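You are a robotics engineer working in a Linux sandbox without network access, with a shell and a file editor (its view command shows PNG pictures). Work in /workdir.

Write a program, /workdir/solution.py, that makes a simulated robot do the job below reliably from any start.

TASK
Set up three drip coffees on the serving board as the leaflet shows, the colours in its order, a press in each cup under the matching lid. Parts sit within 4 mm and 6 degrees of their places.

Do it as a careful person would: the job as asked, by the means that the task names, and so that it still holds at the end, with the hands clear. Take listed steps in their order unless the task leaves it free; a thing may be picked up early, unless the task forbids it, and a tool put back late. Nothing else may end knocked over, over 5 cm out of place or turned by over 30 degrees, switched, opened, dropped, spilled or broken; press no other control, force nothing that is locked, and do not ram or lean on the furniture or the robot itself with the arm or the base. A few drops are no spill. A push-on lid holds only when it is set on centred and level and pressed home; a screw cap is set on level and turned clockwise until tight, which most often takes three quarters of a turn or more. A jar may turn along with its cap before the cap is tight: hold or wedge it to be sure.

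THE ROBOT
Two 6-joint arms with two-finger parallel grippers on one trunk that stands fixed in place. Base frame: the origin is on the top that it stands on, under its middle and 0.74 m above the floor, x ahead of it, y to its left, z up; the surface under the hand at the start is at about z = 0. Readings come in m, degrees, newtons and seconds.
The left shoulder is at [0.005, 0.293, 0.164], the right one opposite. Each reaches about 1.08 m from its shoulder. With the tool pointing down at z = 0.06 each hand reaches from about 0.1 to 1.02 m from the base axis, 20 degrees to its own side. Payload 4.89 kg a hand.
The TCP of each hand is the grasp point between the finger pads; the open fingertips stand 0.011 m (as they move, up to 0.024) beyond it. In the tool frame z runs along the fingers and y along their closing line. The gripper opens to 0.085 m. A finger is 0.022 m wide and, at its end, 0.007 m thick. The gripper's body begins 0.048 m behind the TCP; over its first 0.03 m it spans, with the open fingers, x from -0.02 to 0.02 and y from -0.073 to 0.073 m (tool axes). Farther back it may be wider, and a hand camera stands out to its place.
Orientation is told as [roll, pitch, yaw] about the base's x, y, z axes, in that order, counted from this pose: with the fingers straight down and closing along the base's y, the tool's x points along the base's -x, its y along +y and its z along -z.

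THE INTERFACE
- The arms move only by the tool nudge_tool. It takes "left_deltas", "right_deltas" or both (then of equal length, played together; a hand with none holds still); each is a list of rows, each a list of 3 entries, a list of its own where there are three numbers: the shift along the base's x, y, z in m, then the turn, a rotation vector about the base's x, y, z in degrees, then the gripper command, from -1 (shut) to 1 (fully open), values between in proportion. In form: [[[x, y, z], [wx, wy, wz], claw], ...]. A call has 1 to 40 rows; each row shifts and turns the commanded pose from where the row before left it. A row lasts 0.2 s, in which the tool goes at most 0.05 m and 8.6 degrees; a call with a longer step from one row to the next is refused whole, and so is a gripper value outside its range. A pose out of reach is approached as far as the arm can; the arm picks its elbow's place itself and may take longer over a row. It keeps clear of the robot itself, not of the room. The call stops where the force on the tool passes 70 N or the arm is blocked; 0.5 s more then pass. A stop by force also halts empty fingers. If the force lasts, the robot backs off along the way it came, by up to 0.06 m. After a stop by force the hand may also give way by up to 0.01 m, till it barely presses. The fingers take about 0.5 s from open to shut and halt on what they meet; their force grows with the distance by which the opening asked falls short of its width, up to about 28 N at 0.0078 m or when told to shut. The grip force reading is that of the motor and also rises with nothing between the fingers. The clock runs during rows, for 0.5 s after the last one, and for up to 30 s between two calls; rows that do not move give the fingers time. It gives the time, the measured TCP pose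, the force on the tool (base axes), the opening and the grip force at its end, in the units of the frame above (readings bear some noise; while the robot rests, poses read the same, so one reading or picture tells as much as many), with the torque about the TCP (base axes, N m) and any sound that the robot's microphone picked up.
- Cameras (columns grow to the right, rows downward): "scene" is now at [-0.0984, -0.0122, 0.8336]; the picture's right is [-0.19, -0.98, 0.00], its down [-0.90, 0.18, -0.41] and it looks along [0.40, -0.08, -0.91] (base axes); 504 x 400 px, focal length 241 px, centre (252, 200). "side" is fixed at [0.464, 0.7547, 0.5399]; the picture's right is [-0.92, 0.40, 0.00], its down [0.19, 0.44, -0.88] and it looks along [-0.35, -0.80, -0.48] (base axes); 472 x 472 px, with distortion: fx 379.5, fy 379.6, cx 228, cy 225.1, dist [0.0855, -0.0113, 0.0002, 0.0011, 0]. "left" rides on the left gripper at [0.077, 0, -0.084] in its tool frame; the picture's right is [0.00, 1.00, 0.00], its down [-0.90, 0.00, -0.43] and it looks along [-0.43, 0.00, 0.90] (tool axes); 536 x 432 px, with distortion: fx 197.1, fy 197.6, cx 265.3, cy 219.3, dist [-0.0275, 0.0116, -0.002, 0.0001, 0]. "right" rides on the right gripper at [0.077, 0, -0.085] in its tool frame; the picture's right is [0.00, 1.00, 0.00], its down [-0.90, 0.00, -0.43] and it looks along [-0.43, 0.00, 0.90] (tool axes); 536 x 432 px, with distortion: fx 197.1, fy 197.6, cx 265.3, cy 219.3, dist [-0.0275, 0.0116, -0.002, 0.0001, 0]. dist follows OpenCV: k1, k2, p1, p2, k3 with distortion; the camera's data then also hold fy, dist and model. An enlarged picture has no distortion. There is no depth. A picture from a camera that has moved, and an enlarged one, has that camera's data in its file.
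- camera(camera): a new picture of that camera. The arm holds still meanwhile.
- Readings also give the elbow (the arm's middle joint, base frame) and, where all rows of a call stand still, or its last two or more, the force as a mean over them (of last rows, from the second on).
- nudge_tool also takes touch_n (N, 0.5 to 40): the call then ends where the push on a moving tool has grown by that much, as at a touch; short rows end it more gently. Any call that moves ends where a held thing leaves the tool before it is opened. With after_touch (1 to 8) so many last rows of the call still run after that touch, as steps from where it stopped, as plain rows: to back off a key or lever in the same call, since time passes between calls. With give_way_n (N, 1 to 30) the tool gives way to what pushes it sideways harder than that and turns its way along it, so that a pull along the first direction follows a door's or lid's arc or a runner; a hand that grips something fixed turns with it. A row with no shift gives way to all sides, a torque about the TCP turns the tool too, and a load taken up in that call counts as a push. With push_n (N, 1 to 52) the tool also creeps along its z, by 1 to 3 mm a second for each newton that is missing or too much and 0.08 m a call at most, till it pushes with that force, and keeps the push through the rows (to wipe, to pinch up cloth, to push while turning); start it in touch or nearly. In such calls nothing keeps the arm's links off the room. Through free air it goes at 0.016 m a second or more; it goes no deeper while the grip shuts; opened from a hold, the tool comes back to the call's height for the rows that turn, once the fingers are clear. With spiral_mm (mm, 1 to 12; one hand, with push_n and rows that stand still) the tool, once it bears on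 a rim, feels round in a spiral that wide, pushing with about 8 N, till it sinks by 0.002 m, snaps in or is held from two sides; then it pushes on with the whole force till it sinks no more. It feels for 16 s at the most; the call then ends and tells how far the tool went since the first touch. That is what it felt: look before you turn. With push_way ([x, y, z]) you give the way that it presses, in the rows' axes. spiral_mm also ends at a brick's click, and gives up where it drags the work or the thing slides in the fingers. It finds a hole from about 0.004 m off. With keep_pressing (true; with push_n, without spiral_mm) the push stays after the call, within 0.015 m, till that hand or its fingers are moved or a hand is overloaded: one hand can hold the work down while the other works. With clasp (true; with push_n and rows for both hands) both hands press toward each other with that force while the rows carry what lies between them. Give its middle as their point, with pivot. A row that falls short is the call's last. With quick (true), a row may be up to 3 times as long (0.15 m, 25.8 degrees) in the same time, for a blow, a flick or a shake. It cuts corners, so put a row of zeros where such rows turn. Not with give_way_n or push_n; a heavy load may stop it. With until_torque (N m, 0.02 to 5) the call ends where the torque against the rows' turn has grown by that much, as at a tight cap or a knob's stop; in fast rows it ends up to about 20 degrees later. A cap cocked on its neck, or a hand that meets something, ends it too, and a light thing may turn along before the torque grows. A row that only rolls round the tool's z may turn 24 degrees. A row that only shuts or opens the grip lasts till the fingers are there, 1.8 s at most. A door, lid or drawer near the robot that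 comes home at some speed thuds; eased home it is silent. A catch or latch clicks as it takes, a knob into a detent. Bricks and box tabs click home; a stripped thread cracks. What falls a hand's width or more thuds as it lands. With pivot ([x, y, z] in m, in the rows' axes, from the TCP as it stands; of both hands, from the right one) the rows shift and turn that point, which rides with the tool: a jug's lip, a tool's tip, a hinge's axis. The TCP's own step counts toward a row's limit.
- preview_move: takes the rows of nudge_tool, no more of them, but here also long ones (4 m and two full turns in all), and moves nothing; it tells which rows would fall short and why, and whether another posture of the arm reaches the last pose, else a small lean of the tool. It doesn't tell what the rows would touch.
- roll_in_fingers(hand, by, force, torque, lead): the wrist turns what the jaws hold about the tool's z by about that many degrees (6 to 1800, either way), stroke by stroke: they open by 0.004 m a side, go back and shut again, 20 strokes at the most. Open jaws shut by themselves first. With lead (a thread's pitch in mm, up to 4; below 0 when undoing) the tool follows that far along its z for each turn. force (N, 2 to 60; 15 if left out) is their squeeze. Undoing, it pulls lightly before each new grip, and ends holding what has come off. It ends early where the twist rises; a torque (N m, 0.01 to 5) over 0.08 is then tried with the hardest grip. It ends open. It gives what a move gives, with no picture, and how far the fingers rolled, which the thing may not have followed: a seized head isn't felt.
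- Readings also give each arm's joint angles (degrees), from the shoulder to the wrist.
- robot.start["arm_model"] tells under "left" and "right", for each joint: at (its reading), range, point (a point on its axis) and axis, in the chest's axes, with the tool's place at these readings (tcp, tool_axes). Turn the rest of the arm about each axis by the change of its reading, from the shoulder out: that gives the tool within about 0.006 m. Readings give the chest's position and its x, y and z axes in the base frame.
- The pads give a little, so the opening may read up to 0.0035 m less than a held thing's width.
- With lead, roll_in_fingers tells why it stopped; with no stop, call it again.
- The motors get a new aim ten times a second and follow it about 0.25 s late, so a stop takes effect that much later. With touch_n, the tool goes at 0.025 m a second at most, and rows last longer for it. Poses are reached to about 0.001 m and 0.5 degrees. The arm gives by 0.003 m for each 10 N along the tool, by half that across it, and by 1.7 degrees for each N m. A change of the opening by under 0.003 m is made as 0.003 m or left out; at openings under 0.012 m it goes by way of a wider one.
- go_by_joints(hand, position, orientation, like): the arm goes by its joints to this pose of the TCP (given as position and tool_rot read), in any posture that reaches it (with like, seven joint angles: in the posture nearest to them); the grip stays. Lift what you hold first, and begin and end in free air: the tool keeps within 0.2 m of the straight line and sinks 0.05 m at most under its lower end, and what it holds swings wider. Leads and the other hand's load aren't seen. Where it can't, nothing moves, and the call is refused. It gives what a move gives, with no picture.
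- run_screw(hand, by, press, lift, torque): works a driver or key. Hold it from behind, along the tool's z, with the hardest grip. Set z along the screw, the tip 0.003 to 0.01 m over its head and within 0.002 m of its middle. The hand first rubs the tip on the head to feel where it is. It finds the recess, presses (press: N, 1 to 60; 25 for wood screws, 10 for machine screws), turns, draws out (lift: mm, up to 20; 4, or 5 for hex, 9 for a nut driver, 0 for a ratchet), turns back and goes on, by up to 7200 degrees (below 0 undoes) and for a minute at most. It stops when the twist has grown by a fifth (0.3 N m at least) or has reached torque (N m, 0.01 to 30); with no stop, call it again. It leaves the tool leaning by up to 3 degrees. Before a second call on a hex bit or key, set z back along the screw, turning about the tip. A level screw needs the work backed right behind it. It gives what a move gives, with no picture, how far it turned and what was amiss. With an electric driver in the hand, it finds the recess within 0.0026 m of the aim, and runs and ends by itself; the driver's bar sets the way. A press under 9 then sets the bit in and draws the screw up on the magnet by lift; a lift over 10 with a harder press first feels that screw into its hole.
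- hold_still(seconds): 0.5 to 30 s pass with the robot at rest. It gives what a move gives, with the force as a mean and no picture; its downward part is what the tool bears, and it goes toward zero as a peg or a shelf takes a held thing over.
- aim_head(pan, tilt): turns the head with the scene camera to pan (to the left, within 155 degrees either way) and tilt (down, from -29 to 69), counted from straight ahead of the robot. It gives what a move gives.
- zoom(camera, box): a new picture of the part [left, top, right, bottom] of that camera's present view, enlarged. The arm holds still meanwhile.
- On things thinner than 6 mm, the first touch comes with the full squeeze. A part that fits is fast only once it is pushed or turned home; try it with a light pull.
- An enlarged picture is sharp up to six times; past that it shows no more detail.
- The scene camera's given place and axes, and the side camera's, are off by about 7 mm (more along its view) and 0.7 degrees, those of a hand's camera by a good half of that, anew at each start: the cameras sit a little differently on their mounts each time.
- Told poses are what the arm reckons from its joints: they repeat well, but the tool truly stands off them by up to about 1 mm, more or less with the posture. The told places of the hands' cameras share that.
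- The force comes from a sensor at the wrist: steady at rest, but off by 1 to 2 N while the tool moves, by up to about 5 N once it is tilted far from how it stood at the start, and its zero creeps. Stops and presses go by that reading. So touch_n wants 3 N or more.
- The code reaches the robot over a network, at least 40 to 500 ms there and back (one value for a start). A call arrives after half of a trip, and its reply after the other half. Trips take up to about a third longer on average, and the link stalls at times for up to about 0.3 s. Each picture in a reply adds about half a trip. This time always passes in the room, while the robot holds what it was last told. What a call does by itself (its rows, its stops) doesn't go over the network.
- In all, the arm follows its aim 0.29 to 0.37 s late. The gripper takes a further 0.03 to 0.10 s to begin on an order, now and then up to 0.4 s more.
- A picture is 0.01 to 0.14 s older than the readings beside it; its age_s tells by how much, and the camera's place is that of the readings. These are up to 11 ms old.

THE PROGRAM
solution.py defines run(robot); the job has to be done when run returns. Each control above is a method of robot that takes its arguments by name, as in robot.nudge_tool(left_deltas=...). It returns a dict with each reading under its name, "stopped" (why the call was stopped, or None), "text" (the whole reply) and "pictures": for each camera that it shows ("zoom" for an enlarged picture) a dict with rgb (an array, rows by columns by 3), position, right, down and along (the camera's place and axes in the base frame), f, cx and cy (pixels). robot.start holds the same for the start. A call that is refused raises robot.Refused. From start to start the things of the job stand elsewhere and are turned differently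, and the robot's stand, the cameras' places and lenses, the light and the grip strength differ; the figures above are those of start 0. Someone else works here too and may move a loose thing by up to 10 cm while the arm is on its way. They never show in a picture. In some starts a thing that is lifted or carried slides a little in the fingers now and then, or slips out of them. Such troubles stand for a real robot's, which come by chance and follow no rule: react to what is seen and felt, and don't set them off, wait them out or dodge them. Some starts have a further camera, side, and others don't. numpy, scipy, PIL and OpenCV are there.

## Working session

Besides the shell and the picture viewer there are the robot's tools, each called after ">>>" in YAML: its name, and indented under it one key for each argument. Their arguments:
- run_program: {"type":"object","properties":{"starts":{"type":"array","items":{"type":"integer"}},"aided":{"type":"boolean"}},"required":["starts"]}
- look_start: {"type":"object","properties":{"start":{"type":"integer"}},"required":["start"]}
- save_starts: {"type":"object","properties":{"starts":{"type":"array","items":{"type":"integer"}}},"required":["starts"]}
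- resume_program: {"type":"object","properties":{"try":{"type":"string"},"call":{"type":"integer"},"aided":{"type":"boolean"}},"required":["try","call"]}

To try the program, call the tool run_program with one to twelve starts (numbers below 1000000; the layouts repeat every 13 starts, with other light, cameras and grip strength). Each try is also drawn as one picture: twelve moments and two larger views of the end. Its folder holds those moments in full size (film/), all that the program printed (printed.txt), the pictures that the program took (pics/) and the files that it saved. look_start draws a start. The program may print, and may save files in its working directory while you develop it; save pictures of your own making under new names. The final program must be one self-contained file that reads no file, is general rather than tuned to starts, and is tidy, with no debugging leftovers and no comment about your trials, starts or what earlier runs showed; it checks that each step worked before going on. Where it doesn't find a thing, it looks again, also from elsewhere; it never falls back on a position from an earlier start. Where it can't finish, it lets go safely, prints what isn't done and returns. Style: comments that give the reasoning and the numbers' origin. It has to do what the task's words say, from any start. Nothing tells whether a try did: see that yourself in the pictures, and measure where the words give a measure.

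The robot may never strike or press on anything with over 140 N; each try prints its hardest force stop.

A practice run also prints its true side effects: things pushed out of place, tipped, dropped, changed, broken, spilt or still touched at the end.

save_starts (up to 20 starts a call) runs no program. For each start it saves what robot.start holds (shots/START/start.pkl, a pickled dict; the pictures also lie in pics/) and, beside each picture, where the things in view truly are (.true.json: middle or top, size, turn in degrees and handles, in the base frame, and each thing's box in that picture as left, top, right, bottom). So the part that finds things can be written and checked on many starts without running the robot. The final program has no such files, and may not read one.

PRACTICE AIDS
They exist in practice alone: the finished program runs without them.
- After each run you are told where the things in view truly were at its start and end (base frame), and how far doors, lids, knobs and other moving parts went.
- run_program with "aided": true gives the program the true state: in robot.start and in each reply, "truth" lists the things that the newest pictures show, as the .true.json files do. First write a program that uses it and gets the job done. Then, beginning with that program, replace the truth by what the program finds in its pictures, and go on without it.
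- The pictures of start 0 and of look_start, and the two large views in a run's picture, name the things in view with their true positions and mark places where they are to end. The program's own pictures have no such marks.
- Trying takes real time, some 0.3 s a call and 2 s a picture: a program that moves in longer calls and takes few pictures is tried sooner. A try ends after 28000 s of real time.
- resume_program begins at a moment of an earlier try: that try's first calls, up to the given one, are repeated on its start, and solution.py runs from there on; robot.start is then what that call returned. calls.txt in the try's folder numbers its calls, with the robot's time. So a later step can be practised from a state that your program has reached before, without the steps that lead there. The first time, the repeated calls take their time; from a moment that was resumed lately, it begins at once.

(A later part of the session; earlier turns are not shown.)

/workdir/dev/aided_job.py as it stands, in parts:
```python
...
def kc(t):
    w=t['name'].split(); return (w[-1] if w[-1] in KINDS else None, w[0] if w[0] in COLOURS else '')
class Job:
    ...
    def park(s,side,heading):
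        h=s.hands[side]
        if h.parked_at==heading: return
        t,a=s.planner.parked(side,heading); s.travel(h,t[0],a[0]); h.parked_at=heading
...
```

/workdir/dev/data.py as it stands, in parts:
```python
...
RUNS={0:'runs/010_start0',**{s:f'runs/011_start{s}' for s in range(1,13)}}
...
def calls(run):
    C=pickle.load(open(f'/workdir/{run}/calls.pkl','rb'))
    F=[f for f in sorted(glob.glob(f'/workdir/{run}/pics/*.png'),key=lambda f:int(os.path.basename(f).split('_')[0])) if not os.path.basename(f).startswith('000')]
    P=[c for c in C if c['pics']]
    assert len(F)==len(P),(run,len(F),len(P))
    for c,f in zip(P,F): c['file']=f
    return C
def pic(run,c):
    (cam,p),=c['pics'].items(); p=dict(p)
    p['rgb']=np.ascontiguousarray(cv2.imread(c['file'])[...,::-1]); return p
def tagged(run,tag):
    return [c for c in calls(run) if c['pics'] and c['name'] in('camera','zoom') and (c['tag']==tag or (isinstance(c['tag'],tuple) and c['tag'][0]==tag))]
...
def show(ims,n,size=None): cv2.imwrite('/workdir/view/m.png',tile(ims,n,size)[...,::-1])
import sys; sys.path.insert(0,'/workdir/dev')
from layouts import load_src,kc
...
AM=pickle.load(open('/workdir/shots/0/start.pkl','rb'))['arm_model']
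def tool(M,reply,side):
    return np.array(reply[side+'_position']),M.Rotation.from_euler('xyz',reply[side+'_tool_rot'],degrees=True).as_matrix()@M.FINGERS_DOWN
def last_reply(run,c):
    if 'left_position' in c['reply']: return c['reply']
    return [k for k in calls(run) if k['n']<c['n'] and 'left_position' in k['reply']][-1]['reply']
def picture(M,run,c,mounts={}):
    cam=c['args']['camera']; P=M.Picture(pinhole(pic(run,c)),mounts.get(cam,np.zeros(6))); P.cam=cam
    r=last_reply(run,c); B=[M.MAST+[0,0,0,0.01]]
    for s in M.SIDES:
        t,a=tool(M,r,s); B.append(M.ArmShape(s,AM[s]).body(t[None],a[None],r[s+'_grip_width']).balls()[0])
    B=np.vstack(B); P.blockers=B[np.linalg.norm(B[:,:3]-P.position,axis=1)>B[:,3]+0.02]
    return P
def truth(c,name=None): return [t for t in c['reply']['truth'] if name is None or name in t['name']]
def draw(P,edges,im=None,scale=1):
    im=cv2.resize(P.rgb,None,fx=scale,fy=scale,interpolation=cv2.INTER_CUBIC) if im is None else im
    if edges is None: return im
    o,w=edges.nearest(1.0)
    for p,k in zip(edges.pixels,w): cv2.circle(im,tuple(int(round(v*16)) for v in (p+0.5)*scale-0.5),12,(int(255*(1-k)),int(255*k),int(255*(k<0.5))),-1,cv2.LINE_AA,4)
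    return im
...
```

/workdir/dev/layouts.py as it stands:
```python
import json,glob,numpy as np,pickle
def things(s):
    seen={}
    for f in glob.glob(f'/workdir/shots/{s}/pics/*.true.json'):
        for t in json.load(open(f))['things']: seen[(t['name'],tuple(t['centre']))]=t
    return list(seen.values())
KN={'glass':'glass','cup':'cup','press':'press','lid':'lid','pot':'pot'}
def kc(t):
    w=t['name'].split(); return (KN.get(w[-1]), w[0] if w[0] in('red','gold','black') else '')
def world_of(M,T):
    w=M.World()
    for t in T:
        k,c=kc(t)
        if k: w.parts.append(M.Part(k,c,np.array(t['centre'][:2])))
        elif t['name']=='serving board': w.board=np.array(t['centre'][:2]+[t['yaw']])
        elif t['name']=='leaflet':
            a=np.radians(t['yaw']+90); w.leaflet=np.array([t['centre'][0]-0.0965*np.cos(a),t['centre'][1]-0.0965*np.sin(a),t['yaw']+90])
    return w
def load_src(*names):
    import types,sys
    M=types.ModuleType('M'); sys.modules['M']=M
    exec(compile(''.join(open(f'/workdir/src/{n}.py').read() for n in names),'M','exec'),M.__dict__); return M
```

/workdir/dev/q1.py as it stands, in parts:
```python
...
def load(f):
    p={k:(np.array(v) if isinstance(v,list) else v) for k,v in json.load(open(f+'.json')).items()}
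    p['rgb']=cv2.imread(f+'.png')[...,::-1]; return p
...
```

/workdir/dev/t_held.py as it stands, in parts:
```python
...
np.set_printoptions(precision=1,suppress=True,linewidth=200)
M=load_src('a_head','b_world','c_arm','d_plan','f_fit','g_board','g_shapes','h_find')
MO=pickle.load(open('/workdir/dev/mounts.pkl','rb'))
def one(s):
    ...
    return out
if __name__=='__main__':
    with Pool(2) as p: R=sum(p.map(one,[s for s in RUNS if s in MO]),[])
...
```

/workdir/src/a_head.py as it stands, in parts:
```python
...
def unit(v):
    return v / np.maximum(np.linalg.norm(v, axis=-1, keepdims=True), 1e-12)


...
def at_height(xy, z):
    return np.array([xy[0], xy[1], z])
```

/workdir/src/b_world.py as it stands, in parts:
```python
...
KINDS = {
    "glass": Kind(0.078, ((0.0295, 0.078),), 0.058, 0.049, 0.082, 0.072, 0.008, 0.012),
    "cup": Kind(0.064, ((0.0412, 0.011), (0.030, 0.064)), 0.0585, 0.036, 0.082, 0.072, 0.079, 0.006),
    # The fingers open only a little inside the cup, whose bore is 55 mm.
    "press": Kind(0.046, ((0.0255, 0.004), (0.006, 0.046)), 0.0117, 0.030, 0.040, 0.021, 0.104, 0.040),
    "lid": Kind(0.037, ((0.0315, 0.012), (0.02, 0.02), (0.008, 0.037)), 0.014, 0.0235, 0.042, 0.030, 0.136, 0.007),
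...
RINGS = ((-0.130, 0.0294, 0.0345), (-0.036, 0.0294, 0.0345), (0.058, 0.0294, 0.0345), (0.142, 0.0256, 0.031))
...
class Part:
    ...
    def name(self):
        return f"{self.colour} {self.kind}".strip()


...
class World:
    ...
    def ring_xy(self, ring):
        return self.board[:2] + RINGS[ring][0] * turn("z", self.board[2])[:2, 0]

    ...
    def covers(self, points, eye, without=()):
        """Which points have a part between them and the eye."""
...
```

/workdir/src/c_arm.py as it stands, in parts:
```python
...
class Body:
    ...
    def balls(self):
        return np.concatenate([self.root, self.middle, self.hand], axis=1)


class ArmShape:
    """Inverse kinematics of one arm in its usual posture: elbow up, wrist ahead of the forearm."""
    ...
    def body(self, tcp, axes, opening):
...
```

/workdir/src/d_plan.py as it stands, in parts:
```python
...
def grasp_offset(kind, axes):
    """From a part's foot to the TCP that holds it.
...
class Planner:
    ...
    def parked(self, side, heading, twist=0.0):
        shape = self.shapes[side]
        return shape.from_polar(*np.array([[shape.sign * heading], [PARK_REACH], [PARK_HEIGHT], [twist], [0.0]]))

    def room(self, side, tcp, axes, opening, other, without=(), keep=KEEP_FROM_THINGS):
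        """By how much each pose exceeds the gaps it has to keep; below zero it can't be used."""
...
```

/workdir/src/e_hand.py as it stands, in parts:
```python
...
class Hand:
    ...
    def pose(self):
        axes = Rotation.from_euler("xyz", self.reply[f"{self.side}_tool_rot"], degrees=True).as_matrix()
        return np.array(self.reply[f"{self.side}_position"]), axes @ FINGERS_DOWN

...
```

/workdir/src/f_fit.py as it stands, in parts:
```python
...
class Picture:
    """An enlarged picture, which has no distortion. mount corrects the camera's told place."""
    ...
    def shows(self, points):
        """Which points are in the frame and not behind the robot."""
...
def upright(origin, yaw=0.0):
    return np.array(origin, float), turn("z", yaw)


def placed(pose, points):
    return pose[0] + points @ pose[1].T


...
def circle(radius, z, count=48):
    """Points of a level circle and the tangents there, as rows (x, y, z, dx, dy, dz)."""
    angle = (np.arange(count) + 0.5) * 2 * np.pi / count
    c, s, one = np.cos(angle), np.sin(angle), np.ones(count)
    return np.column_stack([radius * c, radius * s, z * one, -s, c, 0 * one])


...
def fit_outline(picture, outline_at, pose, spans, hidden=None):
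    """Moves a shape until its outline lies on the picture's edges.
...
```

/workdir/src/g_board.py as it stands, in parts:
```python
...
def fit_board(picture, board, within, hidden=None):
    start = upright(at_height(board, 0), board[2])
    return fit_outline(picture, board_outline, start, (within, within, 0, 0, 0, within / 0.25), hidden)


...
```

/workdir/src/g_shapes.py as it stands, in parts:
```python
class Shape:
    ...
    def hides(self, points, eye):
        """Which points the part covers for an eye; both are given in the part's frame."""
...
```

View /workdir/view/m.png

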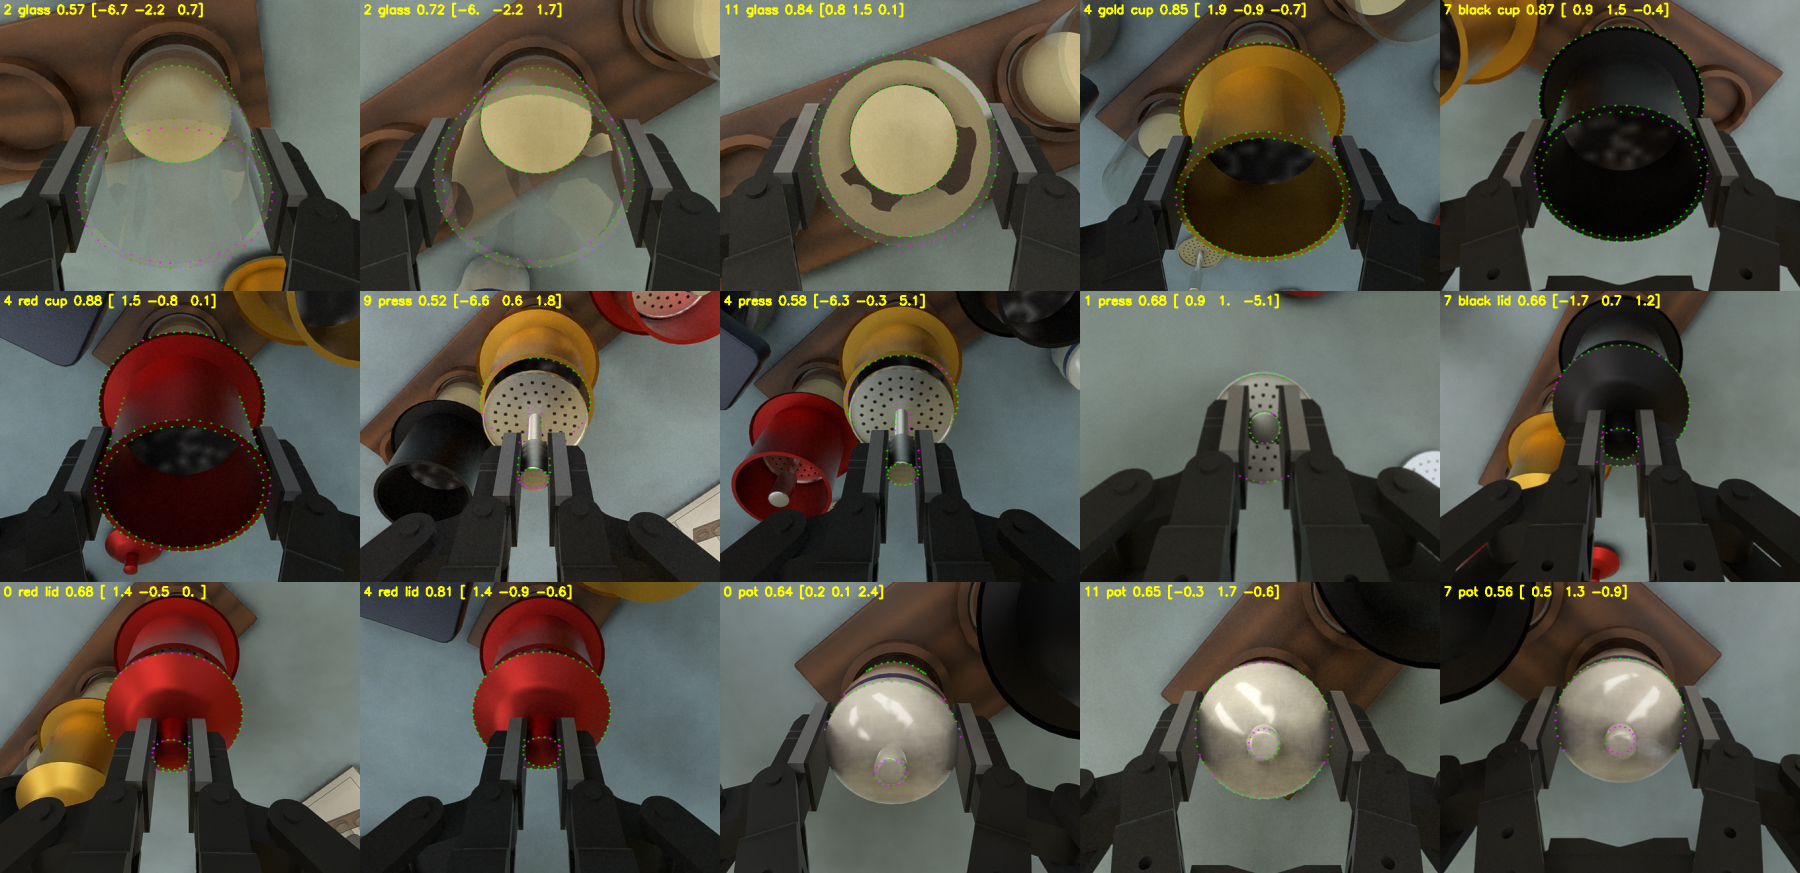

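```bash
cd /workdir && python - <<'E'
import pickle,re,numpy as np
np.set_printoptions(precision=4,suppress=True)
print({k:v for k,v in pickle.load(open('dev/mounts.pkl','rb')).items() if k in(1,2,3)})
import sys; sys.path.insert(0,'dev')
from data import RUNS
for s,r in RUNS.items():
    L=open(r+'/log.txt').read().split('\n'); cur=None; 
    for i,l in enumerate(L):
        if '->' in l: cur=l.split('[')[0]+l.split(']')[-1][:40]
        m=re.search(r'held in hand err \(array\(\[(.*?)\]\), (\d+)',l)
        if m:
            v=np.array(eval('['+m[1]+']'))
            if np.abs(v).max()>1.9 or int(m[2])>0: print(s,cur,'|',L[i-1].strip()[17:],'|',l.strip()[17:],'|',L[i+1].strip()[:60],L[i+2].strip())
E
head -12 runs/011_start2/log.txt
```

```text
{1: {'left': array([-0.0003,  0.0048,  0.0034, -0.0034, -0.0006,  0.0013]), 'board': array([ 0.1506,  0.0778, 94.0232])}, 2: {'left': array([-0.    , -0.0004,  0.0009, -0.003 ,  0.0042,  0.0018]), 'board': array([  0.2553,   0.0945, -87.1524])}, 3: {'left': array([-0.0006, -0.0022,  0.0053, -0.0063,  0.0042,  0.0033]), 'board': array([  0.2522,  -0.1487, -93.5359])}}
0 glass  left park 120.0 lean 0.0 -20.0 -50.0 0. | (array([-0.8,  0.3, -1. ]), 1) w 0.058 | (array([-0.4,  0. , -1. ]), 1) w 0.058 | placed True foot z 0.009 nominal 0.008 xy err [-0.2 -0.1] [0 after (array([-0.6,  0. ,  0. ]), 0)
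1 black cup  left park 120.0 lean 0.0 40.0 40.0 0.3  | (array([-1.1, -1.6, -5.6]), 0) w 0.0577 | (array([-1.3, -0.6, -6.1]), 0) w 0.0577 | placed True foot z 0.08 nominal 0.079 xy err [ 0.3 -0.1] [-0 after (array([0., 1., 0.]), 0)
3 glass  left park 120.0 lean 0.0 20.0 -60.0 0.2 | (array([ 0.2,  0.5, -2.8]), 0) w 0.0564 | (array([ 0.2, -0.3, -2.8]), 0) w 0.0564 | placed True foot z 0.008 nominal 0.008 xy err [0.4 0.1] [ 0. after (array([ 0. , -0.1,  0. ]), 0)
3 black cup  left park 120.0 lean 0.0 -10.0 -60.0 0. | (array([ 0. ,  0. , -0.1]), 0) w 0.0575 | (array([-0.8,  0.5, -7.2]), 1) w 0.0575 | placed True foot z 0.0864 nominal 0.079 xy err [ 0.7 -1.2] [ after (array([0., 0., 0.]), 0)
4 black lid  left park 150.0 lean 36.0 30.0 30.0 5.2 | (array([ 0.6,  0.6, -0.9]), 4) w 0.0139 | (array([ 0.7,  0.5, -0.5]), 4) w 0.0139 | placed True foot z 0.1366 nominal 0.136 xy err [-0.2  0.4] [ after (array([0. , 1. , 0.5]), 0)
5 press  left park 150.0 lean 36.0 40.0 30.0 4.1 | (array([-1.1, -0.1,  1.1]), 1) w 0.012 | (array([-1.4,  0.2,  1.1]), 1) w 0.012 | placed True foot z -0.0005 nominal 0.0 xy err [0.5 0.2] [ 0. after (array([-0., -0.,  0.]), 0)
7 glass  left park 120.0 lean 0.0 10.0 -50.0 0.2 | (array([-0.1,  0.8, -0. ]), 1) w 0.0567 | (array([-0.4,  0.3, -0.2]), 1) w 0.0567 | placed True foot z 0.009 nominal 0.008 xy err [ 0.5 -0.1] [- after (array([-0.6,  0.6,  0. ]), 0)
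12 glass  left park 120.0 lean 0.0 -50.0 -20.0 0. | (array([ 0. ,  0.8, -4.8]), 0) w 0.0563 | (array([ 0.5,  0.1, -5.5]), 0) w 0.0563 | placed True foot z 0.0087 nominal 0.008 xy err [ 0.6 -0.3] [ after (array([0.7, 0. , 0. ]), 0)
12 glass  left park 120.0 lean 0.0 40.0 -40.0 0.3 | (array([-0.6,  1.3, -1.7]), 1) w 0.0573 | (array([-0.4,  0.8, -1.5]), 1) w 0.0573 | placed True foot z 0.0076 nominal 0.008 xy err [ 0.5 -0. ] [ after (array([ 0.4, -1. ,  0. ]), 0)
glass [0.474 0.396] -> 0 [0.2482 0.2178 0.008 ] left park 120.0 lean 0.0 10.0 -10.0 0.1 call 15
calib the left hand was stopped: stopped in row 24 (left hand): the arm was blocked (upper arm on something outside); the commanded pose is now the measured one
calib the left hand was stopped: stopped in row 4 (left hand): the arm was blocked (upper arm on something outside); the commanded pose is now the measured one
MOVED glass [0.101 0.262] [0.028 0.263] call 22 {'name': 'coffee glass', 'centre': [0.028, 0.263, 0.029], 'size': [0.059, 0.059, 0.078], 'yaw': 92.0, 'tilt': 87, 'foot_top_z': [-0.009, 0.066]}
MOVED glass [0.474 0.396] [0.415 0.365] call 27 {'name': 'coffee glass', 'centre': [0.415, 0.365, 0.039], 'size': [0.059, 0.059, 0.078], 'yaw': -121.0, 'tilt': 0, 'foot_top_z': [0.0, 0.078]}
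SETBACK moved at near
glass [0.415 0.365] -> 0 [0.2482 0.2178 0.008 ] left park 120.0 lean 0.0 10.0 -10.0 0.1 call 27
  grasp 0.0571 [-0.1 -0.5  0.9] [-0.0005 -0.0002  0.0007]
   look in hand err (array([ 0.3, -0. , -0.3]), 0) w 0.0571
   held in hand err (array([ 0.2,  0.2, -1. ]), 0) w 0.0571
  placed True foot z 0.0088 nominal 0.008 xy err [-0.2  0.1] [-0.4 -0.7  1. ]
  after (array([-0.2,  0.2,  0. ]), 0)
```

```bash
cd /workdir && cat > dev/t_target.py <<'E'
import sys,time; sys.path.insert(0,'/workdir/dev')
from data import *
from multiprocessing import Pool
np.set_printoptions(precision=1,suppress=True,linewidth=200)
M=load_src('a_head','b_world','c_arm','d_plan','f_fit','g_board','g_shapes','h_find')
MO=pickle.load(open('/workdir/dev/mounts.pkl','rb')); del MO[2]
def one(s):
    r=RUNS[s]; out=[]; rng=np.random.default_rng(s)
    for c in tagged(r,'target')+tagged(r,'after'):
        cam=c['args']['camera']
        if cam!='left': continue
        P=picture(M,r,c,{cam:MO[s]['left']}); name=c['tag'][1]; kind=name.split()[-1]; t,a=tool(M,last_reply(r,c),cam)
        spec=M.KINDS[kind]
        w=M.World([M.Part(*kc(T),np.array(T['centre'][:2]),T['foot_top_z'][0]) for T in truth(c) if kc(T)[0]],MO[s]['board'])
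        if c['tag'][0]=='target':
            foot0=t-M.grasp_offset(kind,a); held=min([p for p in w.parts if p.name==name],key=lambda p:np.linalg.norm(p.xy-foot0[:2])+abs(p.z-foot0[2]))
            nxt=[k for k in calls(r) if k['n']>c['n'] and isinstance(k['tag'],tuple) and k['tag'][0]=='held'][0]
            t2,a2=tool(M,last_reply(r,nxt),cam); at=(t2-M.grasp_offset(kind,a2))[:2]
            ring=int(np.argmin([np.linalg.norm(w.ring_xy(k)-at) for k in range(4)]))
            if np.linalg.norm(w.ring_xy(ring)-at)>0.01: continue
            if kind in('glass','pot'):
                b=w.board+[*rng.normal(0,0.001,2),0]
                f=M.fit_board(P,b,0.005,lambda pts:w.covers(pts,P.position))
                got=M.placed(f.pose,np.array([M.RINGS[ring][0],0,0])); err=np.append(got[:2]-w.ring_xy(ring),0); key='ring'+kind
            else:
                under=min([p for p in w.parts if p.kind==('glass' if kind=='cup' else 'cup')],key=lambda p:np.linalg.norm(p.xy-at))
                f=M.fit_outline(P,M.SHAPES[under.kind].outline,M.upright(M.at_height(under.xy+rng.normal(0,0.001,2),under.spec.seat_z)),(0.004,0.004,0,0,0,0),lambda pts:w.covers(pts,P.position,[p for p in w.parts if np.linalg.norm(p.xy-under.xy)<0.01]))
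                err=np.append(f.xy-under.xy,0); key='under'+kind
        else:
            foot0=t-M.grasp_offset(kind,a); me=min([p for p in w.parts if p.name==name],key=lambda p:np.linalg.norm(p.xy-foot0[:2]))
            if me.z<0.004: continue
            same=[p for p in w.parts if np.linalg.norm(p.xy-me.xy)<0.01]
            def hidden(pts):
                h=w.covers(pts,P.position,same)
                for p in same:
                    if p.kind=='cup' and kind=='press':
                        o=M.at_height(p.xy,p.z); h|=M.SHAPES['cup'].hides(pts-o,P.position-o)
                return h
            f=M.fit_outline(P,M.SHAPES[kind].outline,M.upright(M.at_height(me.xy+rng.normal(0,0.001,2),spec.seat_z)),(0.004,0.004,0,0,0,0),hidden)
            err=f.pose[0]-M.at_height(me.xy,spec.seat_z); key='after'+kind
        err=err*1000
        im=draw(P,f.edges); cv2.putText(im,f'{s} {key} {f.support:.2f} {err}',(5,20),0,0.6,(255,255,0),2)
        out.append((s,key,f.support,f.share_seen,err,im))
    return out
if __name__=='__main__':
    with Pool(2) as p: R=sum(p.map(one,list(MO)),[])
    ims=[]
    for k in sorted({x[1] for x in R}):
        Q=[x for x in R if x[1]==k]; E=np.array([x[4] for x in Q])
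        print(k,len(Q),'sd',E.std(0),'max',np.abs(E).max(0),'support',np.round(100*np.percentile([x[2] for x in Q],[0,25,50])),'share',np.round(100*min(x[3] for x in Q)))
        ims+=[max(Q,key=lambda x:np.abs(x[4]).max())[5],min(Q,key=lambda x:x[2])[5]]
    show(ims,5,360)
E
export OMP_NUM_THREADS=1 OPENBLAS_NUM_THREADS=1; python dev/t_target.py
```

```text
aftercup 32 sd [0.4 0.7 0. ] max [1.3 1.6 0. ] support [70. 80. 83.] share 100.0
afterglass 32 sd [0.5 0.7 0. ] max [1.3 1.6 0. ] support [71. 74. 78.] share 100.0
afterlid 22 sd [0.6 0.7 0. ] max [1.3 1.4 0. ] support [69. 78. 80.] share 74.0
afterpot 5 sd [0.6 0.6 0. ] max [1.5 0.9 0. ] support [73. 78. 78.] share 100.0
afterpress 16 sd [0.4 0.9 0. ] max [0.9 1.6 0. ] support [64. 69. 70.] share 95.0
ringglass 32 sd [0.4 0.3 0. ] max [1.  0.7 0. ] support [75. 87. 89.] share 26.0
ringpot 5 sd [0.6 0.3 0. ] max [1.9 0.5 0. ] support [64. 66. 74.] share 29.0
undercup 32 sd [0.6 0.6 0. ] max [1.7 1.4 0. ] support [75. 81. 84.] share 100.0
underlid 22 sd [0.5 0.7 0. ] max [1.2 1.8 0. ] support [75. 81. 84.] share 92.0
underpress 16 sd [0.4 0.5 0. ] max [1.  0.9 0. ] support [68. 77. 83.] share 100.0
```

View /workdir/view/m.png

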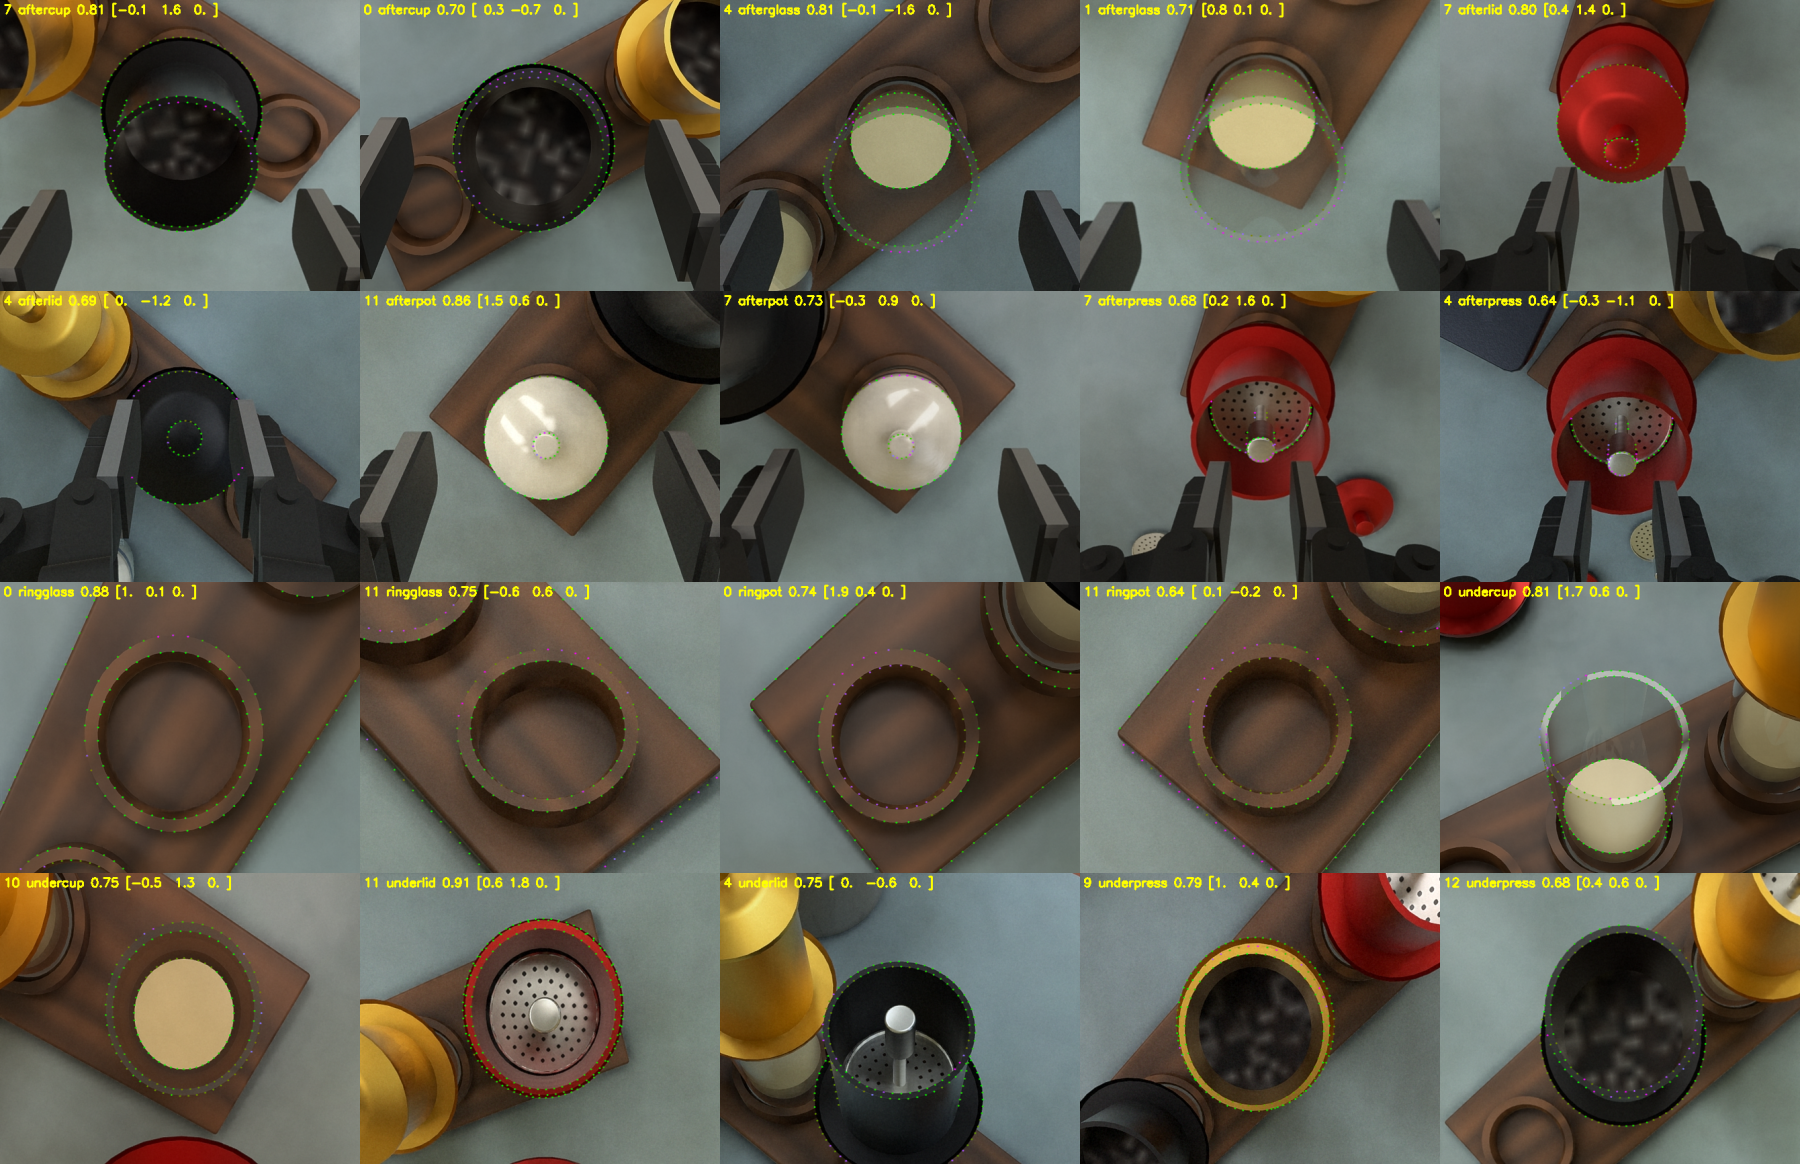

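```bash
cd /workdir && cat > /tmp/a.py <<'E'
import sys; sys.path.insert(0,'/workdir/dev')
from data import *
np.set_printoptions(precision=3,suppress=True,linewidth=200)
M=load_src('a_head','b_world','c_arm')
for s in range(13):
    S=pickle.load(open(f'shots/{s}/start.pkl','rb')); o=f'{s} '
    for c in('left','right'):
        p=S['pictures'][c]; t,a=tool(M,S,c); o+=f"{c} {a.T@(p['position']-t)} {a.T@p['along']} f{p['f']:.0f} {p['rgb'].shape[:2]} {p.get('dist',[0])[0]} "
    p=S['pictures']['scene']; print(o,'scene',round(p['f']),p['rgb'].shape[:2],p.get('dist'),S['head pan, tilt'],np.array(S['left_position']),np.array(S['right_position']),S['left_tool_rot'],S['right_tool_rot'])
c=tagged(RUNS[1],'near')[0]; print(c['args'],c['pics'],c['reply'].keys())
print([k for k in S.keys()])
E
python /tmp/a.py
```

```text
0 left [ 0.076 -0.    -0.085] [-0.431 -0.001  0.903] f197 (432, 536) -0.0275 right [ 0.077  0.002 -0.085] [-0.43  -0.001  0.903] f197 (432, 536) -0.0275  scene 241 (400, 504) None [-11.2, 65.9] [0.558 0.058 0.286] [ 0.225 -0.768  0.317] [0.0, 0.0, 0.0] [0.0, 0.0, 0.0]
1 left [ 0.077  0.    -0.085] [-0.431 -0.     0.902] f197 (432, 536) -0.0275 right [ 0.078 -0.    -0.084] [-0.432 -0.     0.902] f197 (432, 536) -0.0275  scene 212 (400, 504) None [5.8, 67.5] [0.637 0.435 0.265] [ 0.549 -0.115  0.322] [0.0, 0.0, 0.0] [0.0, 0.1, 0.0]
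2 left [ 0.077 -0.    -0.084] [-0.428 -0.     0.904] f197 (432, 536) -0.0275 right [ 0.077  0.002 -0.084] [-0.429 -0.     0.904] f197 (432, 536) -0.0275  scene 242 (400, 504) None [12.1, 64.1] [0.42  0.543 0.314] [ 0.654 -0.282  0.273] [0.1, 0.1, 0.0] [0.0, -0.1, -0.1]
3 left [ 0.077  0.    -0.085] [-0.43  -0.001  0.903] f197 (432, 536) -0.0275 right [ 0.077 -0.001 -0.084] [-0.43   0.     0.903] f197 (432, 536) -0.0275  scene 255 (400, 504) None [-10.8, 65.8] [0.558 0.055 0.274] [ 0.473 -0.515  0.305] [0.0, -0.1, 0.0] [-0.2, -0.1, 0.0]
4 left [ 0.077 -0.001 -0.085] [-0.429 -0.002  0.903] f197 (432, 536) -0.0275 right [ 0.075  0.    -0.084] [-0.429 -0.     0.903] f197 (432, 536) -0.0275  scene 209 (400, 504) None [5.2, 65.3] [0.519 0.466 0.317] [ 0.474 -0.022  0.278] [0.0, 0.0, 0.0] [0.0, -0.1, 0.0]
5 left [ 0.077  0.    -0.085] [-0.431  0.     0.903] f197 (432, 536) -0.0275 right [ 0.077 -0.001 -0.084] [-0.431  0.     0.902] f197 (432, 536) -0.0275  scene 216 (400, 504) None [12.7, 65.0] [0.433 0.648 0.313] [0.474 0.028 0.277] [0.0, 0.0, -0.1] [0.0, 0.0, 0.0]
6 left [ 0.077 -0.    -0.085] [-0.429  0.002  0.903] f197 (432, 536) -0.0275 right [ 0.076  0.001 -0.085] [-0.429  0.002  0.904] f197 (432, 536) -0.0275  scene 209 (400, 504) None [-0.2, 62.1] [0.525 0.196 0.302] [ 0.514 -0.225  0.272] [0.0, 0.0, -0.1] [0.0, -0.1, 0.0]
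7 left [ 0.079  0.001 -0.083] [-0.43  -0.     0.903] f197 (432, 536) -0.0275 right [ 0.078 -0.    -0.084] [-0.429 -0.001  0.903] f197 (432, 536) -0.0275  scene 188 (400, 504) None [-10.1, 68.7] [0.708 0.346 0.239] [ 0.599 -0.236  0.286] [0.0, 0.0, -0.1] [0.0, 0.0, 0.0]
8 left [ 0.076  0.    -0.085] [-0.43  -0.001  0.903] f197 (432, 536) -0.0275 right [ 0.077  0.001 -0.084] [-0.431  0.     0.903] f197 (432, 536) -0.0275  scene 224 (400, 504) None [-4.8, 65.1] [ 0.474 -0.015  0.299] [ 0.221 -0.74   0.272] [0.0, 0.0, 0.0] [-0.1, 0.0, 0.0]
9 left [ 0.077  0.001 -0.085] [-0.431  0.001  0.902] f197 (432, 536) -0.0275 right [ 0.079  0.001 -0.084] [-0.431  0.     0.902] f197 (432, 536) -0.0275  scene 215 (400, 504) None [18.9, 66.5] [0.362 0.484 0.256] [ 0.653 -0.282  0.256] [0.0, 0.0, 0.0] [0.0, 0.0, 0.1]
10 left [ 0.077 -0.    -0.084] [-0.431  0.001  0.902] f197 (432, 536) -0.0275 right [ 0.075 -0.001 -0.084] [-0.43   0.001  0.903] f197 (432, 536) -0.0275  scene 257 (400, 504) None [-4.8, 67.2] [0.588 0.241 0.238] [ 0.63  -0.29   0.297] [0.3, 0.1, -0.1] [0.0, 0.0, 0.0]
11 left [ 0.076  0.    -0.085] [-0.43  -0.001  0.903] f197 (432, 536) -0.0275 right [ 0.079  0.    -0.085] [-0.43  -0.001  0.903] f197 (432, 536) -0.0275  scene 229 (400, 504) None [19.8, 65.6] [0.538 0.581 0.3  ] [0.467 0.091 0.267] [0.0, 0.0, 0.1] [0.0, -0.1, 0.0]
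12 left [ 0.076  0.001 -0.084] [-0.431  0.002  0.903] f197 (432, 536) -0.0275 right [ 0.079 -0.    -0.084] [-0.431  0.001  0.902] f197 (432, 536) -0.0275  scene 240 (400, 504) None [4.2, 64.0] [0.542 0.374 0.335] [ 0.561 -0.023  0.271] [-0.1, 0.0, 0.0] [0.1, -0.1, -0.1]
{'camera': 'left', 'box': [195, 155, 335, 295]} {'zoom': {'position': array([0.222, 0.311, 0.19 ]), 'right': array([-0.175,  0.985, -0.   ]), 'down': array([0.888, 0.159, 0.432]), 'along': array([ 0.425,  0.076, -0.902]), 'f': 608.2, 'cx': 268.9, 'cy': 198.5, 'age_s': 0.087}} dict_keys(['stopped', 'text', '3.09 times; it has an f, cx and cy of its own', 'truth'])
['stopped', 'text', 'time_s', 'left_position', 'left_tool_rot', 'left_contact_force', 'left_wrist_torque', 'left_grip_width', 'left_finger_force', 'left_joint angles', 'left_elbow', 'right_position', 'right_tool_rot', 'right_contact_force', 'right_wrist_torque', 'right_grip_width', 'right_finger_force', 'right_joint angles', 'right_elbow', 'chest position', 'chest axes', 'head pan, tilt', 'pictures', 'arm_model']
```

>>> save_starts:
  starts: [13,14,27,40,101,202,303,404,505,606,707,808,909,1010,1111,1212,1313,1414,1515,1616]

```text
shots/13: start.pkl, pics/000_scene.true.json, pics/000_right.true.json, pics/000_left.true.json, pics/000_side.true.json
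shots/14: start.pkl, pics/000_scene.true.json, pics/000_right.true.json, pics/000_left.true.json, pics/000_side.true.json
shots/27: start.pkl, pics/000_scene.true.json, pics/000_right.true.json, pics/000_left.true.json, pics/000_side.true.json
shots/40: start.pkl, pics/000_scene.true.json, pics/000_right.true.json, pics/000_left.true.json, pics/000_side.true.json
shots/101: start.pkl, pics/000_scene.true.json, pics/000_right.true.json, pics/000_left.true.json, pics/000_side.true.json
shots/202: start.pkl, pics/000_scene.true.json, pics/000_right.true.json, pics/000_left.true.json, pics/000_side.true.json
shots/303: start.pkl, pics/000_scene.true.json, pics/000_right.true.json, pics/000_left.true.json, pics/000_side.true.json
shots/404: start.pkl, pics/000_scene.true.json, pics/000_right.true.json, pics/000_left.true.json, pics/000_side.true.json
shots/505: start.pkl, pics/000_scene.true.json, pics/000_right.true.json, pics/000_left.true.json, pics/000_side.true.json
shots/606: start.pkl, pics/000_scene.true.json, pics/000_right.true.json, pics/000_left.true.json, pics/000_side.true.json
shots/707: start.pkl, pics/000_scene.true.json, pics/000_right.true.json, pics/000_left.true.json, pics/000_side.true.json
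shots/808: start.pkl, pics/000_scene.true.json, pics/000_right.true.json, pics/000_left.true.json, pics/000_side.true.json
shots/909: start.pkl, pics/000_scene.true.json, pics/000_right.true.json, pics/000_left.true.json, pics/000_side.true.json
shots/1010: start.pkl, pics/000_scene.true.json, pics/000_right.true.json, pics/000_left.true.json, pics/000_side.true.json
shots/1111: start.pkl, pics/000_scene.true.json, pics/000_right.true.json, pics/000_left.true.json, pics/000_side.true.json
shots/1212: start.pkl, pics/000_scene.true.json, pics/000_right.true.json, pics/000_left.true.json, pics/000_side.true.json
shots/1313: start.pkl, pics/000_scene.true.json, pics/000_right.true.json, pics/000_left.true.json, pics/000_side.true.json
shots/1414: start.pkl, pics/000_scene.true.json, pics/000_right.true.json, pics/000_left.true.json, pics/000_side.true.json
shots/1515: start.pkl, pics/000_scene.true.json, pics/000_right.true.json, pics/000_left.true.json, pics/000_side.true.json
shots/1616: start.pkl, pics/000_scene.true.json, pics/000_right.true.json, pics/000_left.true.json, pics/000_side.true.json
```

```bash
cd /workdir && cat > /tmp/a.py <<'E'
import sys; sys.path.insert(0,'/workdir/dev')
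from data import *
from layouts import things
np.set_printoptions(precision=3,suppress=True,linewidth=200)
for s in [0,13,1,14,27,40,101,202,303,404,505,606,707,808,909,1010,1111,1212,1313,1414,1515,1616]:
    S=pickle.load(open(f'shots/{s}/start.pkl','rb')); p=S['pictures']['scene']; T=things(s)
    b=[t for t in T if t['name']=='serving board']; 
    print(s,s%13,round(p['f']),np.array(p['position']),S['head pan, tilt'],np.array(S['left_position']),np.array(S['right_position']),S['arm_model']['left']['point'][0],b and (b[0]['centre'][:2],b[0]['yaw']),len(T),round(S['pictures']['left']['f']),S['pictures']['left']['rgb'].shape[:2])
E
python /tmp/a.py
```

```text
0 0 241 [-0.098 -0.012  0.834] [-11.2, 65.9] [0.558 0.058 0.286] [ 0.225 -0.768  0.317] [0.06, 0.42, 0.0] ([0.267, -0.089], -91.0) 16 197 (432, 536)
13 0 238 [-0.098 -0.015  0.834] [-13.3, 65.4] [0.475 0.001 0.301] [ 0.228 -0.77   0.294] [0.06, 0.42, 0.0] ([0.267, -0.089], -91.0) 16 197 (432, 536)
1 1 212 [-0.1    0.006  0.832] [5.8, 67.5] [0.637 0.435 0.265] [ 0.549 -0.115  0.322] [0.06, 0.42, 0.0] ([0.15, 0.077], 94.0) 15 197 (432, 536)
14 1 246 [-0.1    0.005  0.832] [4.9, 67.6] [0.454 0.42  0.314] [ 0.56  -0.036  0.312] [0.06, 0.42, 0.0] ([0.15, 0.077], 94.0) 15 197 (432, 536)
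27 1 199 [-0.094  0.012  0.837] [10.5, 63.0] [0.495 0.415 0.285] [ 0.475 -0.011  0.296] [0.06, 0.42, 0.0] ([0.15, 0.077], 94.0) 15 197 (432, 536)
40 1 201 [-0.093  0.011  0.838] [9.5, 62.3] [0.524 0.393 0.292] [ 0.561 -0.013  0.311] [0.06, 0.42, 0.0] ([0.15, 0.077], 94.0) 15 197 (432, 536)
101 10 199 [-0.099 -0.006  0.832] [-6.1, 67.0] [0.577 0.263 0.269] [ 0.521 -0.209  0.322] [0.06, 0.42, 0.0] ([0.287, -0.025], -99.0) 15 197 (432, 536)
202 7 208 [-0.096 -0.006  0.835] [-5.7, 64.7] [0.66  0.293 0.291] [ 0.517 -0.218  0.329] [0.06, 0.42, 0.0] ([0.2, 0.004], 99.0) 15 197 (432, 536)
303 4 205 [-0.097  0.013  0.835] [12.0, 64.4] [0.55  0.554 0.348] [ 0.56  -0.038  0.264] [0.06, 0.42, 0.0] ([0.15, 0.106], 80.0) 15 197 (432, 536)
404 1 209 [-0.094  0.004  0.836] [3.0, 63.4] [0.528 0.385 0.246] [ 0.558 -0.055  0.338] [0.06, 0.42, 0.0] ([0.15, 0.077], 94.0) 15 197 (432, 536)
505 11 216 [-0.095  0.015  0.837] [13.1, 62.8] [0.262 0.396 0.26 ] [0.473 0.032 0.272] [0.06, 0.42, 0.0] ([0.25, 0.1], -90.0) 15 197 (432, 536)
606 8 200 [-0.1   -0.012  0.832] [-11.1, 67.0] [ 0.561 -0.003  0.341] [ 0.221 -0.74   0.272] [0.06, 0.42, 0.0] ([0.262, -0.103], -91.0) 16 197 (432, 536)
707 5 214 [-0.098  0.008  0.833] [7.0, 66.4] [0.52  0.538 0.295] [0.387 0.039 0.317] [0.06, 0.42, 0.0] ([0.239, 0.088], -89.0) 15 197 (432, 536)
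808 2 205 [-0.103  0.019  0.831] [18.7, 68.2] [0.337 0.505 0.28 ] [ 0.653 -0.282  0.272] [0.06, 0.42, 0.0] ([0.255, 0.088], -87.0) 15 197 (432, 536)
909 12 228 [-0.095  0.003  0.835] [3.0, 64.6] [0.582 0.553 0.317] [ 0.55  -0.11   0.293] [0.06, 0.42, 0.0] ([0.242, 0.101], -91.0) 15 197 (432, 536)
1010 9 194 [-0.101  0.021  0.833] [19.9, 66.2] [0.316 0.789 0.295] [ 0.653 -0.282  0.273] [0.06, 0.42, 0.0] ([0.265, 0.102], -87.0) 15 197 (432, 536)
1111 6 226 [-0.092 -0.004  0.838] [-3.5, 61.9] [0.575 0.323 0.327] [ 0.621 -0.162  0.289] [0.06, 0.42, 0.0] ([0.286, 0.026], -94.0) 15 197 (432, 536)
1212 3 237 [-0.098 -0.011  0.834] [-9.8, 65.8] [0.642 0.086 0.241] [ 0.539 -0.58   0.307] [0.06, 0.42, 0.0] ([0.252, -0.149], -94.0) 15 197 (432, 536)
1313 0 219 [-0.098 -0.012  0.834] [-10.8, 65.7] [0.553 0.091 0.321] [ 0.205 -0.76   0.333] [0.06, 0.42, 0.0] ([0.267, -0.089], -91.0) 15 197 (432, 536)
1414 10 197 [-0.099 -0.005  0.833] [-4.5, 66.8] [0.489 0.276 0.282] [ 0.536 -0.167  0.335] [0.06, 0.42, 0.0] ([0.287, -0.025], -99.0) 15 197 (432, 536)
1515 7 248 [-0.102 -0.009  0.83 ] [-8.7, 68.9] [0.515 0.223 0.307] [ 0.527 -0.191  0.306] [0.06, 0.42, 0.0] ([0.2, 0.004], 99.0) 15 197 (432, 536)
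1616 4 189 [-0.096  0.007  0.835] [6.2, 65.0] [0.463 0.506 0.323] [0.475 0.014 0.269] [0.06, 0.42, 0.0] ([0.15, 0.106], 80.0) 15 197 (432, 536)
```

```bash
cd /workdir && grep -h MOVED runs/01[01]*/log.txt | cut -c1-70; cat > dev/t_cover.py <<'E'
import sys; sys.path.insert(0,'/workdir/dev')
from data import *
import itertools
M=load_src('a_head','b_world','c_arm','d_plan','f_fit')
SH={h:M.ArmShape(h,AM[h]) for h in M.SIDES}; PL=M.Planner(M.World(),SH)
G=np.array([(x,y) for x in np.arange(-0.04,0.62,0.02) for y in np.arange(-0.72,0.73,0.02)])
ok=(np.linalg.norm(np.abs(G)-[0.06,0.42],axis=1)>0.115)&(np.linalg.norm(G,axis=1)>0.09)&(G[:,1]>=0)&~((G[:,0]<0)&(G[:,1]>0.3)&(G[:,1]<0.5)); G=G[ok]
ring=np.vstack([M.circle(0.033,z,8)[:,:3] for z in(0.01,0.05)])
def seen(data,poses):
    P=M.Picture(data); B=np.vstack([M.MAST+[0,0,0,0.01]]+[SH[h].body(*poses[h],0.085).balls()[0] for h in M.SIDES]); P.blockers=B[np.linalg.norm(B[:,:3]-P.position,axis=1)>B[:,3]+0.02]
    pts=(np.c_[G,0*G[:,0]][:,None]+ring).reshape(-1,3)
    s=P.shows(pts)&(M.unit(P.position-pts)[:,2]>0.55)&(np.linalg.norm(P.position-pts,axis=1)<(1.3 if data is H else 0.7))
    return s.reshape(len(G),-1).mean(1)>0.85
H=pic(RUNS[1],tagged(RUNS[1],'scene')[0]); park={h:PL.parked(h,120.) for h in M.SIDES}
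S=pickle.load(open('shots/1/start.pkl','rb')); p=S['pictures']['left']; t0,a0=tool(M,S,'left')
head=seen(H,park); print('hidden from head',(~head).sum(),'of',len(G))
V={}
for hd,tw in itertools.product(range(160,-100,-20),(0,-60,60,90,-90,150,-150)):
    t,a=PL.parked('left',hd,tw)
    if PL.room('left',t,a,0.085,SH['right'].body(*park['right'],0.085).balls())[0]<0: continue
    R=a[0]@a0.T; d=dict(p,position=t[0]+R@(p['position']-t0),**{k:R@p[k] for k in('right','down','along')})
    V[hd,tw]=seen(d,dict(park,left=(t,a)))
im=np.zeros((400,400,3),np.uint8); left=~head; col=np.zeros(len(G),int)
for i in range(6):
    k=max(V,key=lambda k:(V[k]&left).sum()-abs(k[1])/100); print(k,(V[k]&left).sum(),V[k].sum()); col[V[k]&left]=i+1; left&=~V[k]
print('left',G[left].round(2).tolist())
for ks in ([(120,0),(60,0),(0,0),(-60,0)],[(100,0),(40,0),(-20,0),(-80,0)],[(120,0),(80,0),(40,0),(0,0),(-40,0),(-80,0)]):
    u=np.any([V[k] for k in ks],0); print(ks,'unseen with head',(~u&~head).sum(),G[~u&~head].round(2).tolist()[:12],'unseen by hand alone',(~u).sum())
E
python dev/t_cover.py
```

```text
MOVED glass [0.189 0.353] [0.214 0.498] call 8 {'name': 'coffee glass'
MOVED glass [0.222 0.411] [0.214 0.521] call 8 {'name': 'coffee glass'
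MOVED glass [0.214 0.521] [0.242 0.521] call 18 {'name': 'coffee glass
MOVED glass [0.151 0.535] [0.138 0.554] call 8 {'name': 'coffee glass'
MOVED glass [0.177 0.367] [0.174 0.51 ] call 8 {'name': 'coffee glass'
MOVED gold cup [0.409 0.033] [0.476 0.085] call 88 {'name': 'gold phin
MOVED glass [0.101 0.262] [0.028 0.263] call 22 {'name': 'coffee glass
MOVED glass [0.474 0.396] [0.415 0.365] call 27 {'name': 'coffee glass
MOVED glass [0.028 0.263] [0.043 0.259] call 90 {'name': 'coffee glass
MOVED press [ 0.111 -0.236] [ 0.091 -0.188] call 186 {'name': 'phin pr
MOVED glass [0.15  0.326] [0.192 0.511] call 8 {'name': 'coffee glass'
MOVED glass [0.192 0.511] [0.183 0.524] call 18 {'name': 'coffee glass
hidden from head 399 of 1078
(20, 150) 309 880
(-20, -150) 78 718
(160, 150) 12 140
(160, 0) 0 49
(160, 0) 0 49
(160, 0) 0 49
left []
[(120, 0), (60, 0), (0, 0), (-60, 0)] unseen with head 6 [[-0.04, 0.28], [-0.02, 0.28], [0.0, 0.3], [0.0, 0.32], [0.1, 0.0], [0.6, 0.72]] unseen by hand alone 15
[(100, 0), (40, 0), (-20, 0), (-80, 0)] unseen with head 0 [] unseen by hand alone 0
[(120, 0), (80, 0), (40, 0), (0, 0), (-40, 0), (-80, 0)] unseen with head 0 [] unseen by hand alone 8
```

```bash
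cd /workdir && cat >> dev/t_cover.py <<'E'
def chart(mask):
    xs=sorted(set(G[:,0].round(2)),reverse=True); ys=sorted(set(G[:,1].round(2)),reverse=True); D={tuple(g.round(2)):m for g,m in zip(G,mask)}
    return [''.join({None:' ',True:'.',False:'#'}[D.get((x,y))] for y in ys) for x in xs[::2]]
C=[]
for hd in (120,60,40,20,0):
    h=seen(H,{s:PL.parked(s,float(hd)) for s in M.SIDES}); print(hd,(~h).sum(),{k:int((~h&~V[k]).sum()) for k in V if k[0]==hd}); C.append(chart(h))
for l in zip(*C): print('|'.join(l))
E
python dev/t_cover.py | tail -22
```

```text
120 399 {(120, 0): 319, (120, -60): 178, (120, 60): 316, (120, 90): 256, (120, -90): 244, (120, 150): 179, (120, -150): 194}
60 673 {(60, 0): 152, (60, -60): 203, (60, 60): 219, (60, 90): 209, (60, -90): 182, (60, 150): 150, (60, -150): 118}
40 474 {(40, 0): 151, (40, -60): 223, (40, 60): 118, (40, 90): 144, (40, -90): 211, (40, 150): 150, (40, -150): 97}
20 293 {(20, 0): 192, (20, -60): 218, (20, 60): 124, (20, 90): 161, (20, -90): 208, (20, 150): 145, (20, -150): 89}
0 222 {(0, 0): 181, (0, -60): 145, (0, 60): 133, (0, 90): 133, (0, -90): 147, (0, 150): 94, (0, -150): 67}
############.........................|##################...................|#....................................|#....................................|#.....###............................
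############.........................|####################.................|.....................................|.....................................|.....................................
############.........................|#####################................|.....................................|.....................................|.....................................
############.........................|#####################................|.....................................|.....................................|.....................................
############.........................|######################...............|.....................................|.....................................|.....................................
###########..........................|######################...............|..#############......................|.....................................|.....................................
###########..........................|######################...............|##################...................|.....................................|.....................................
###########..........................|######################...............|####################.................|.....................................|.....................................
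############.........................|#####################................|######################...............|.....................................|.....................................
#############........................|#####################................|#######################..............|...............########..............|.....................................
..############.......................|#####################................|########################.............|.........################............|.....................................
...##########     ...................|#############     ##.................|#############     #####..............|#############     #######............|.......######     ######.............
....#######         ...........######|###########         ...........######|###########         ##.........######|###########         #####......######|.....######         #####......######
.....#####           ...##########   |##########           ...##########   |##########           ...##########   |##########           #############   |.....#####           #############   
.......###           ###########     |##########           ###########     |##########           ###########     |##########           ###########     |##########           ###########     
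.........##         ############     |###########         ############     |###########         ############     |###########         ############     |###########         ############     
..........            ##########     |##########            ##########     |##########            ##########     |##########            ##########     |##########            ##########     
```

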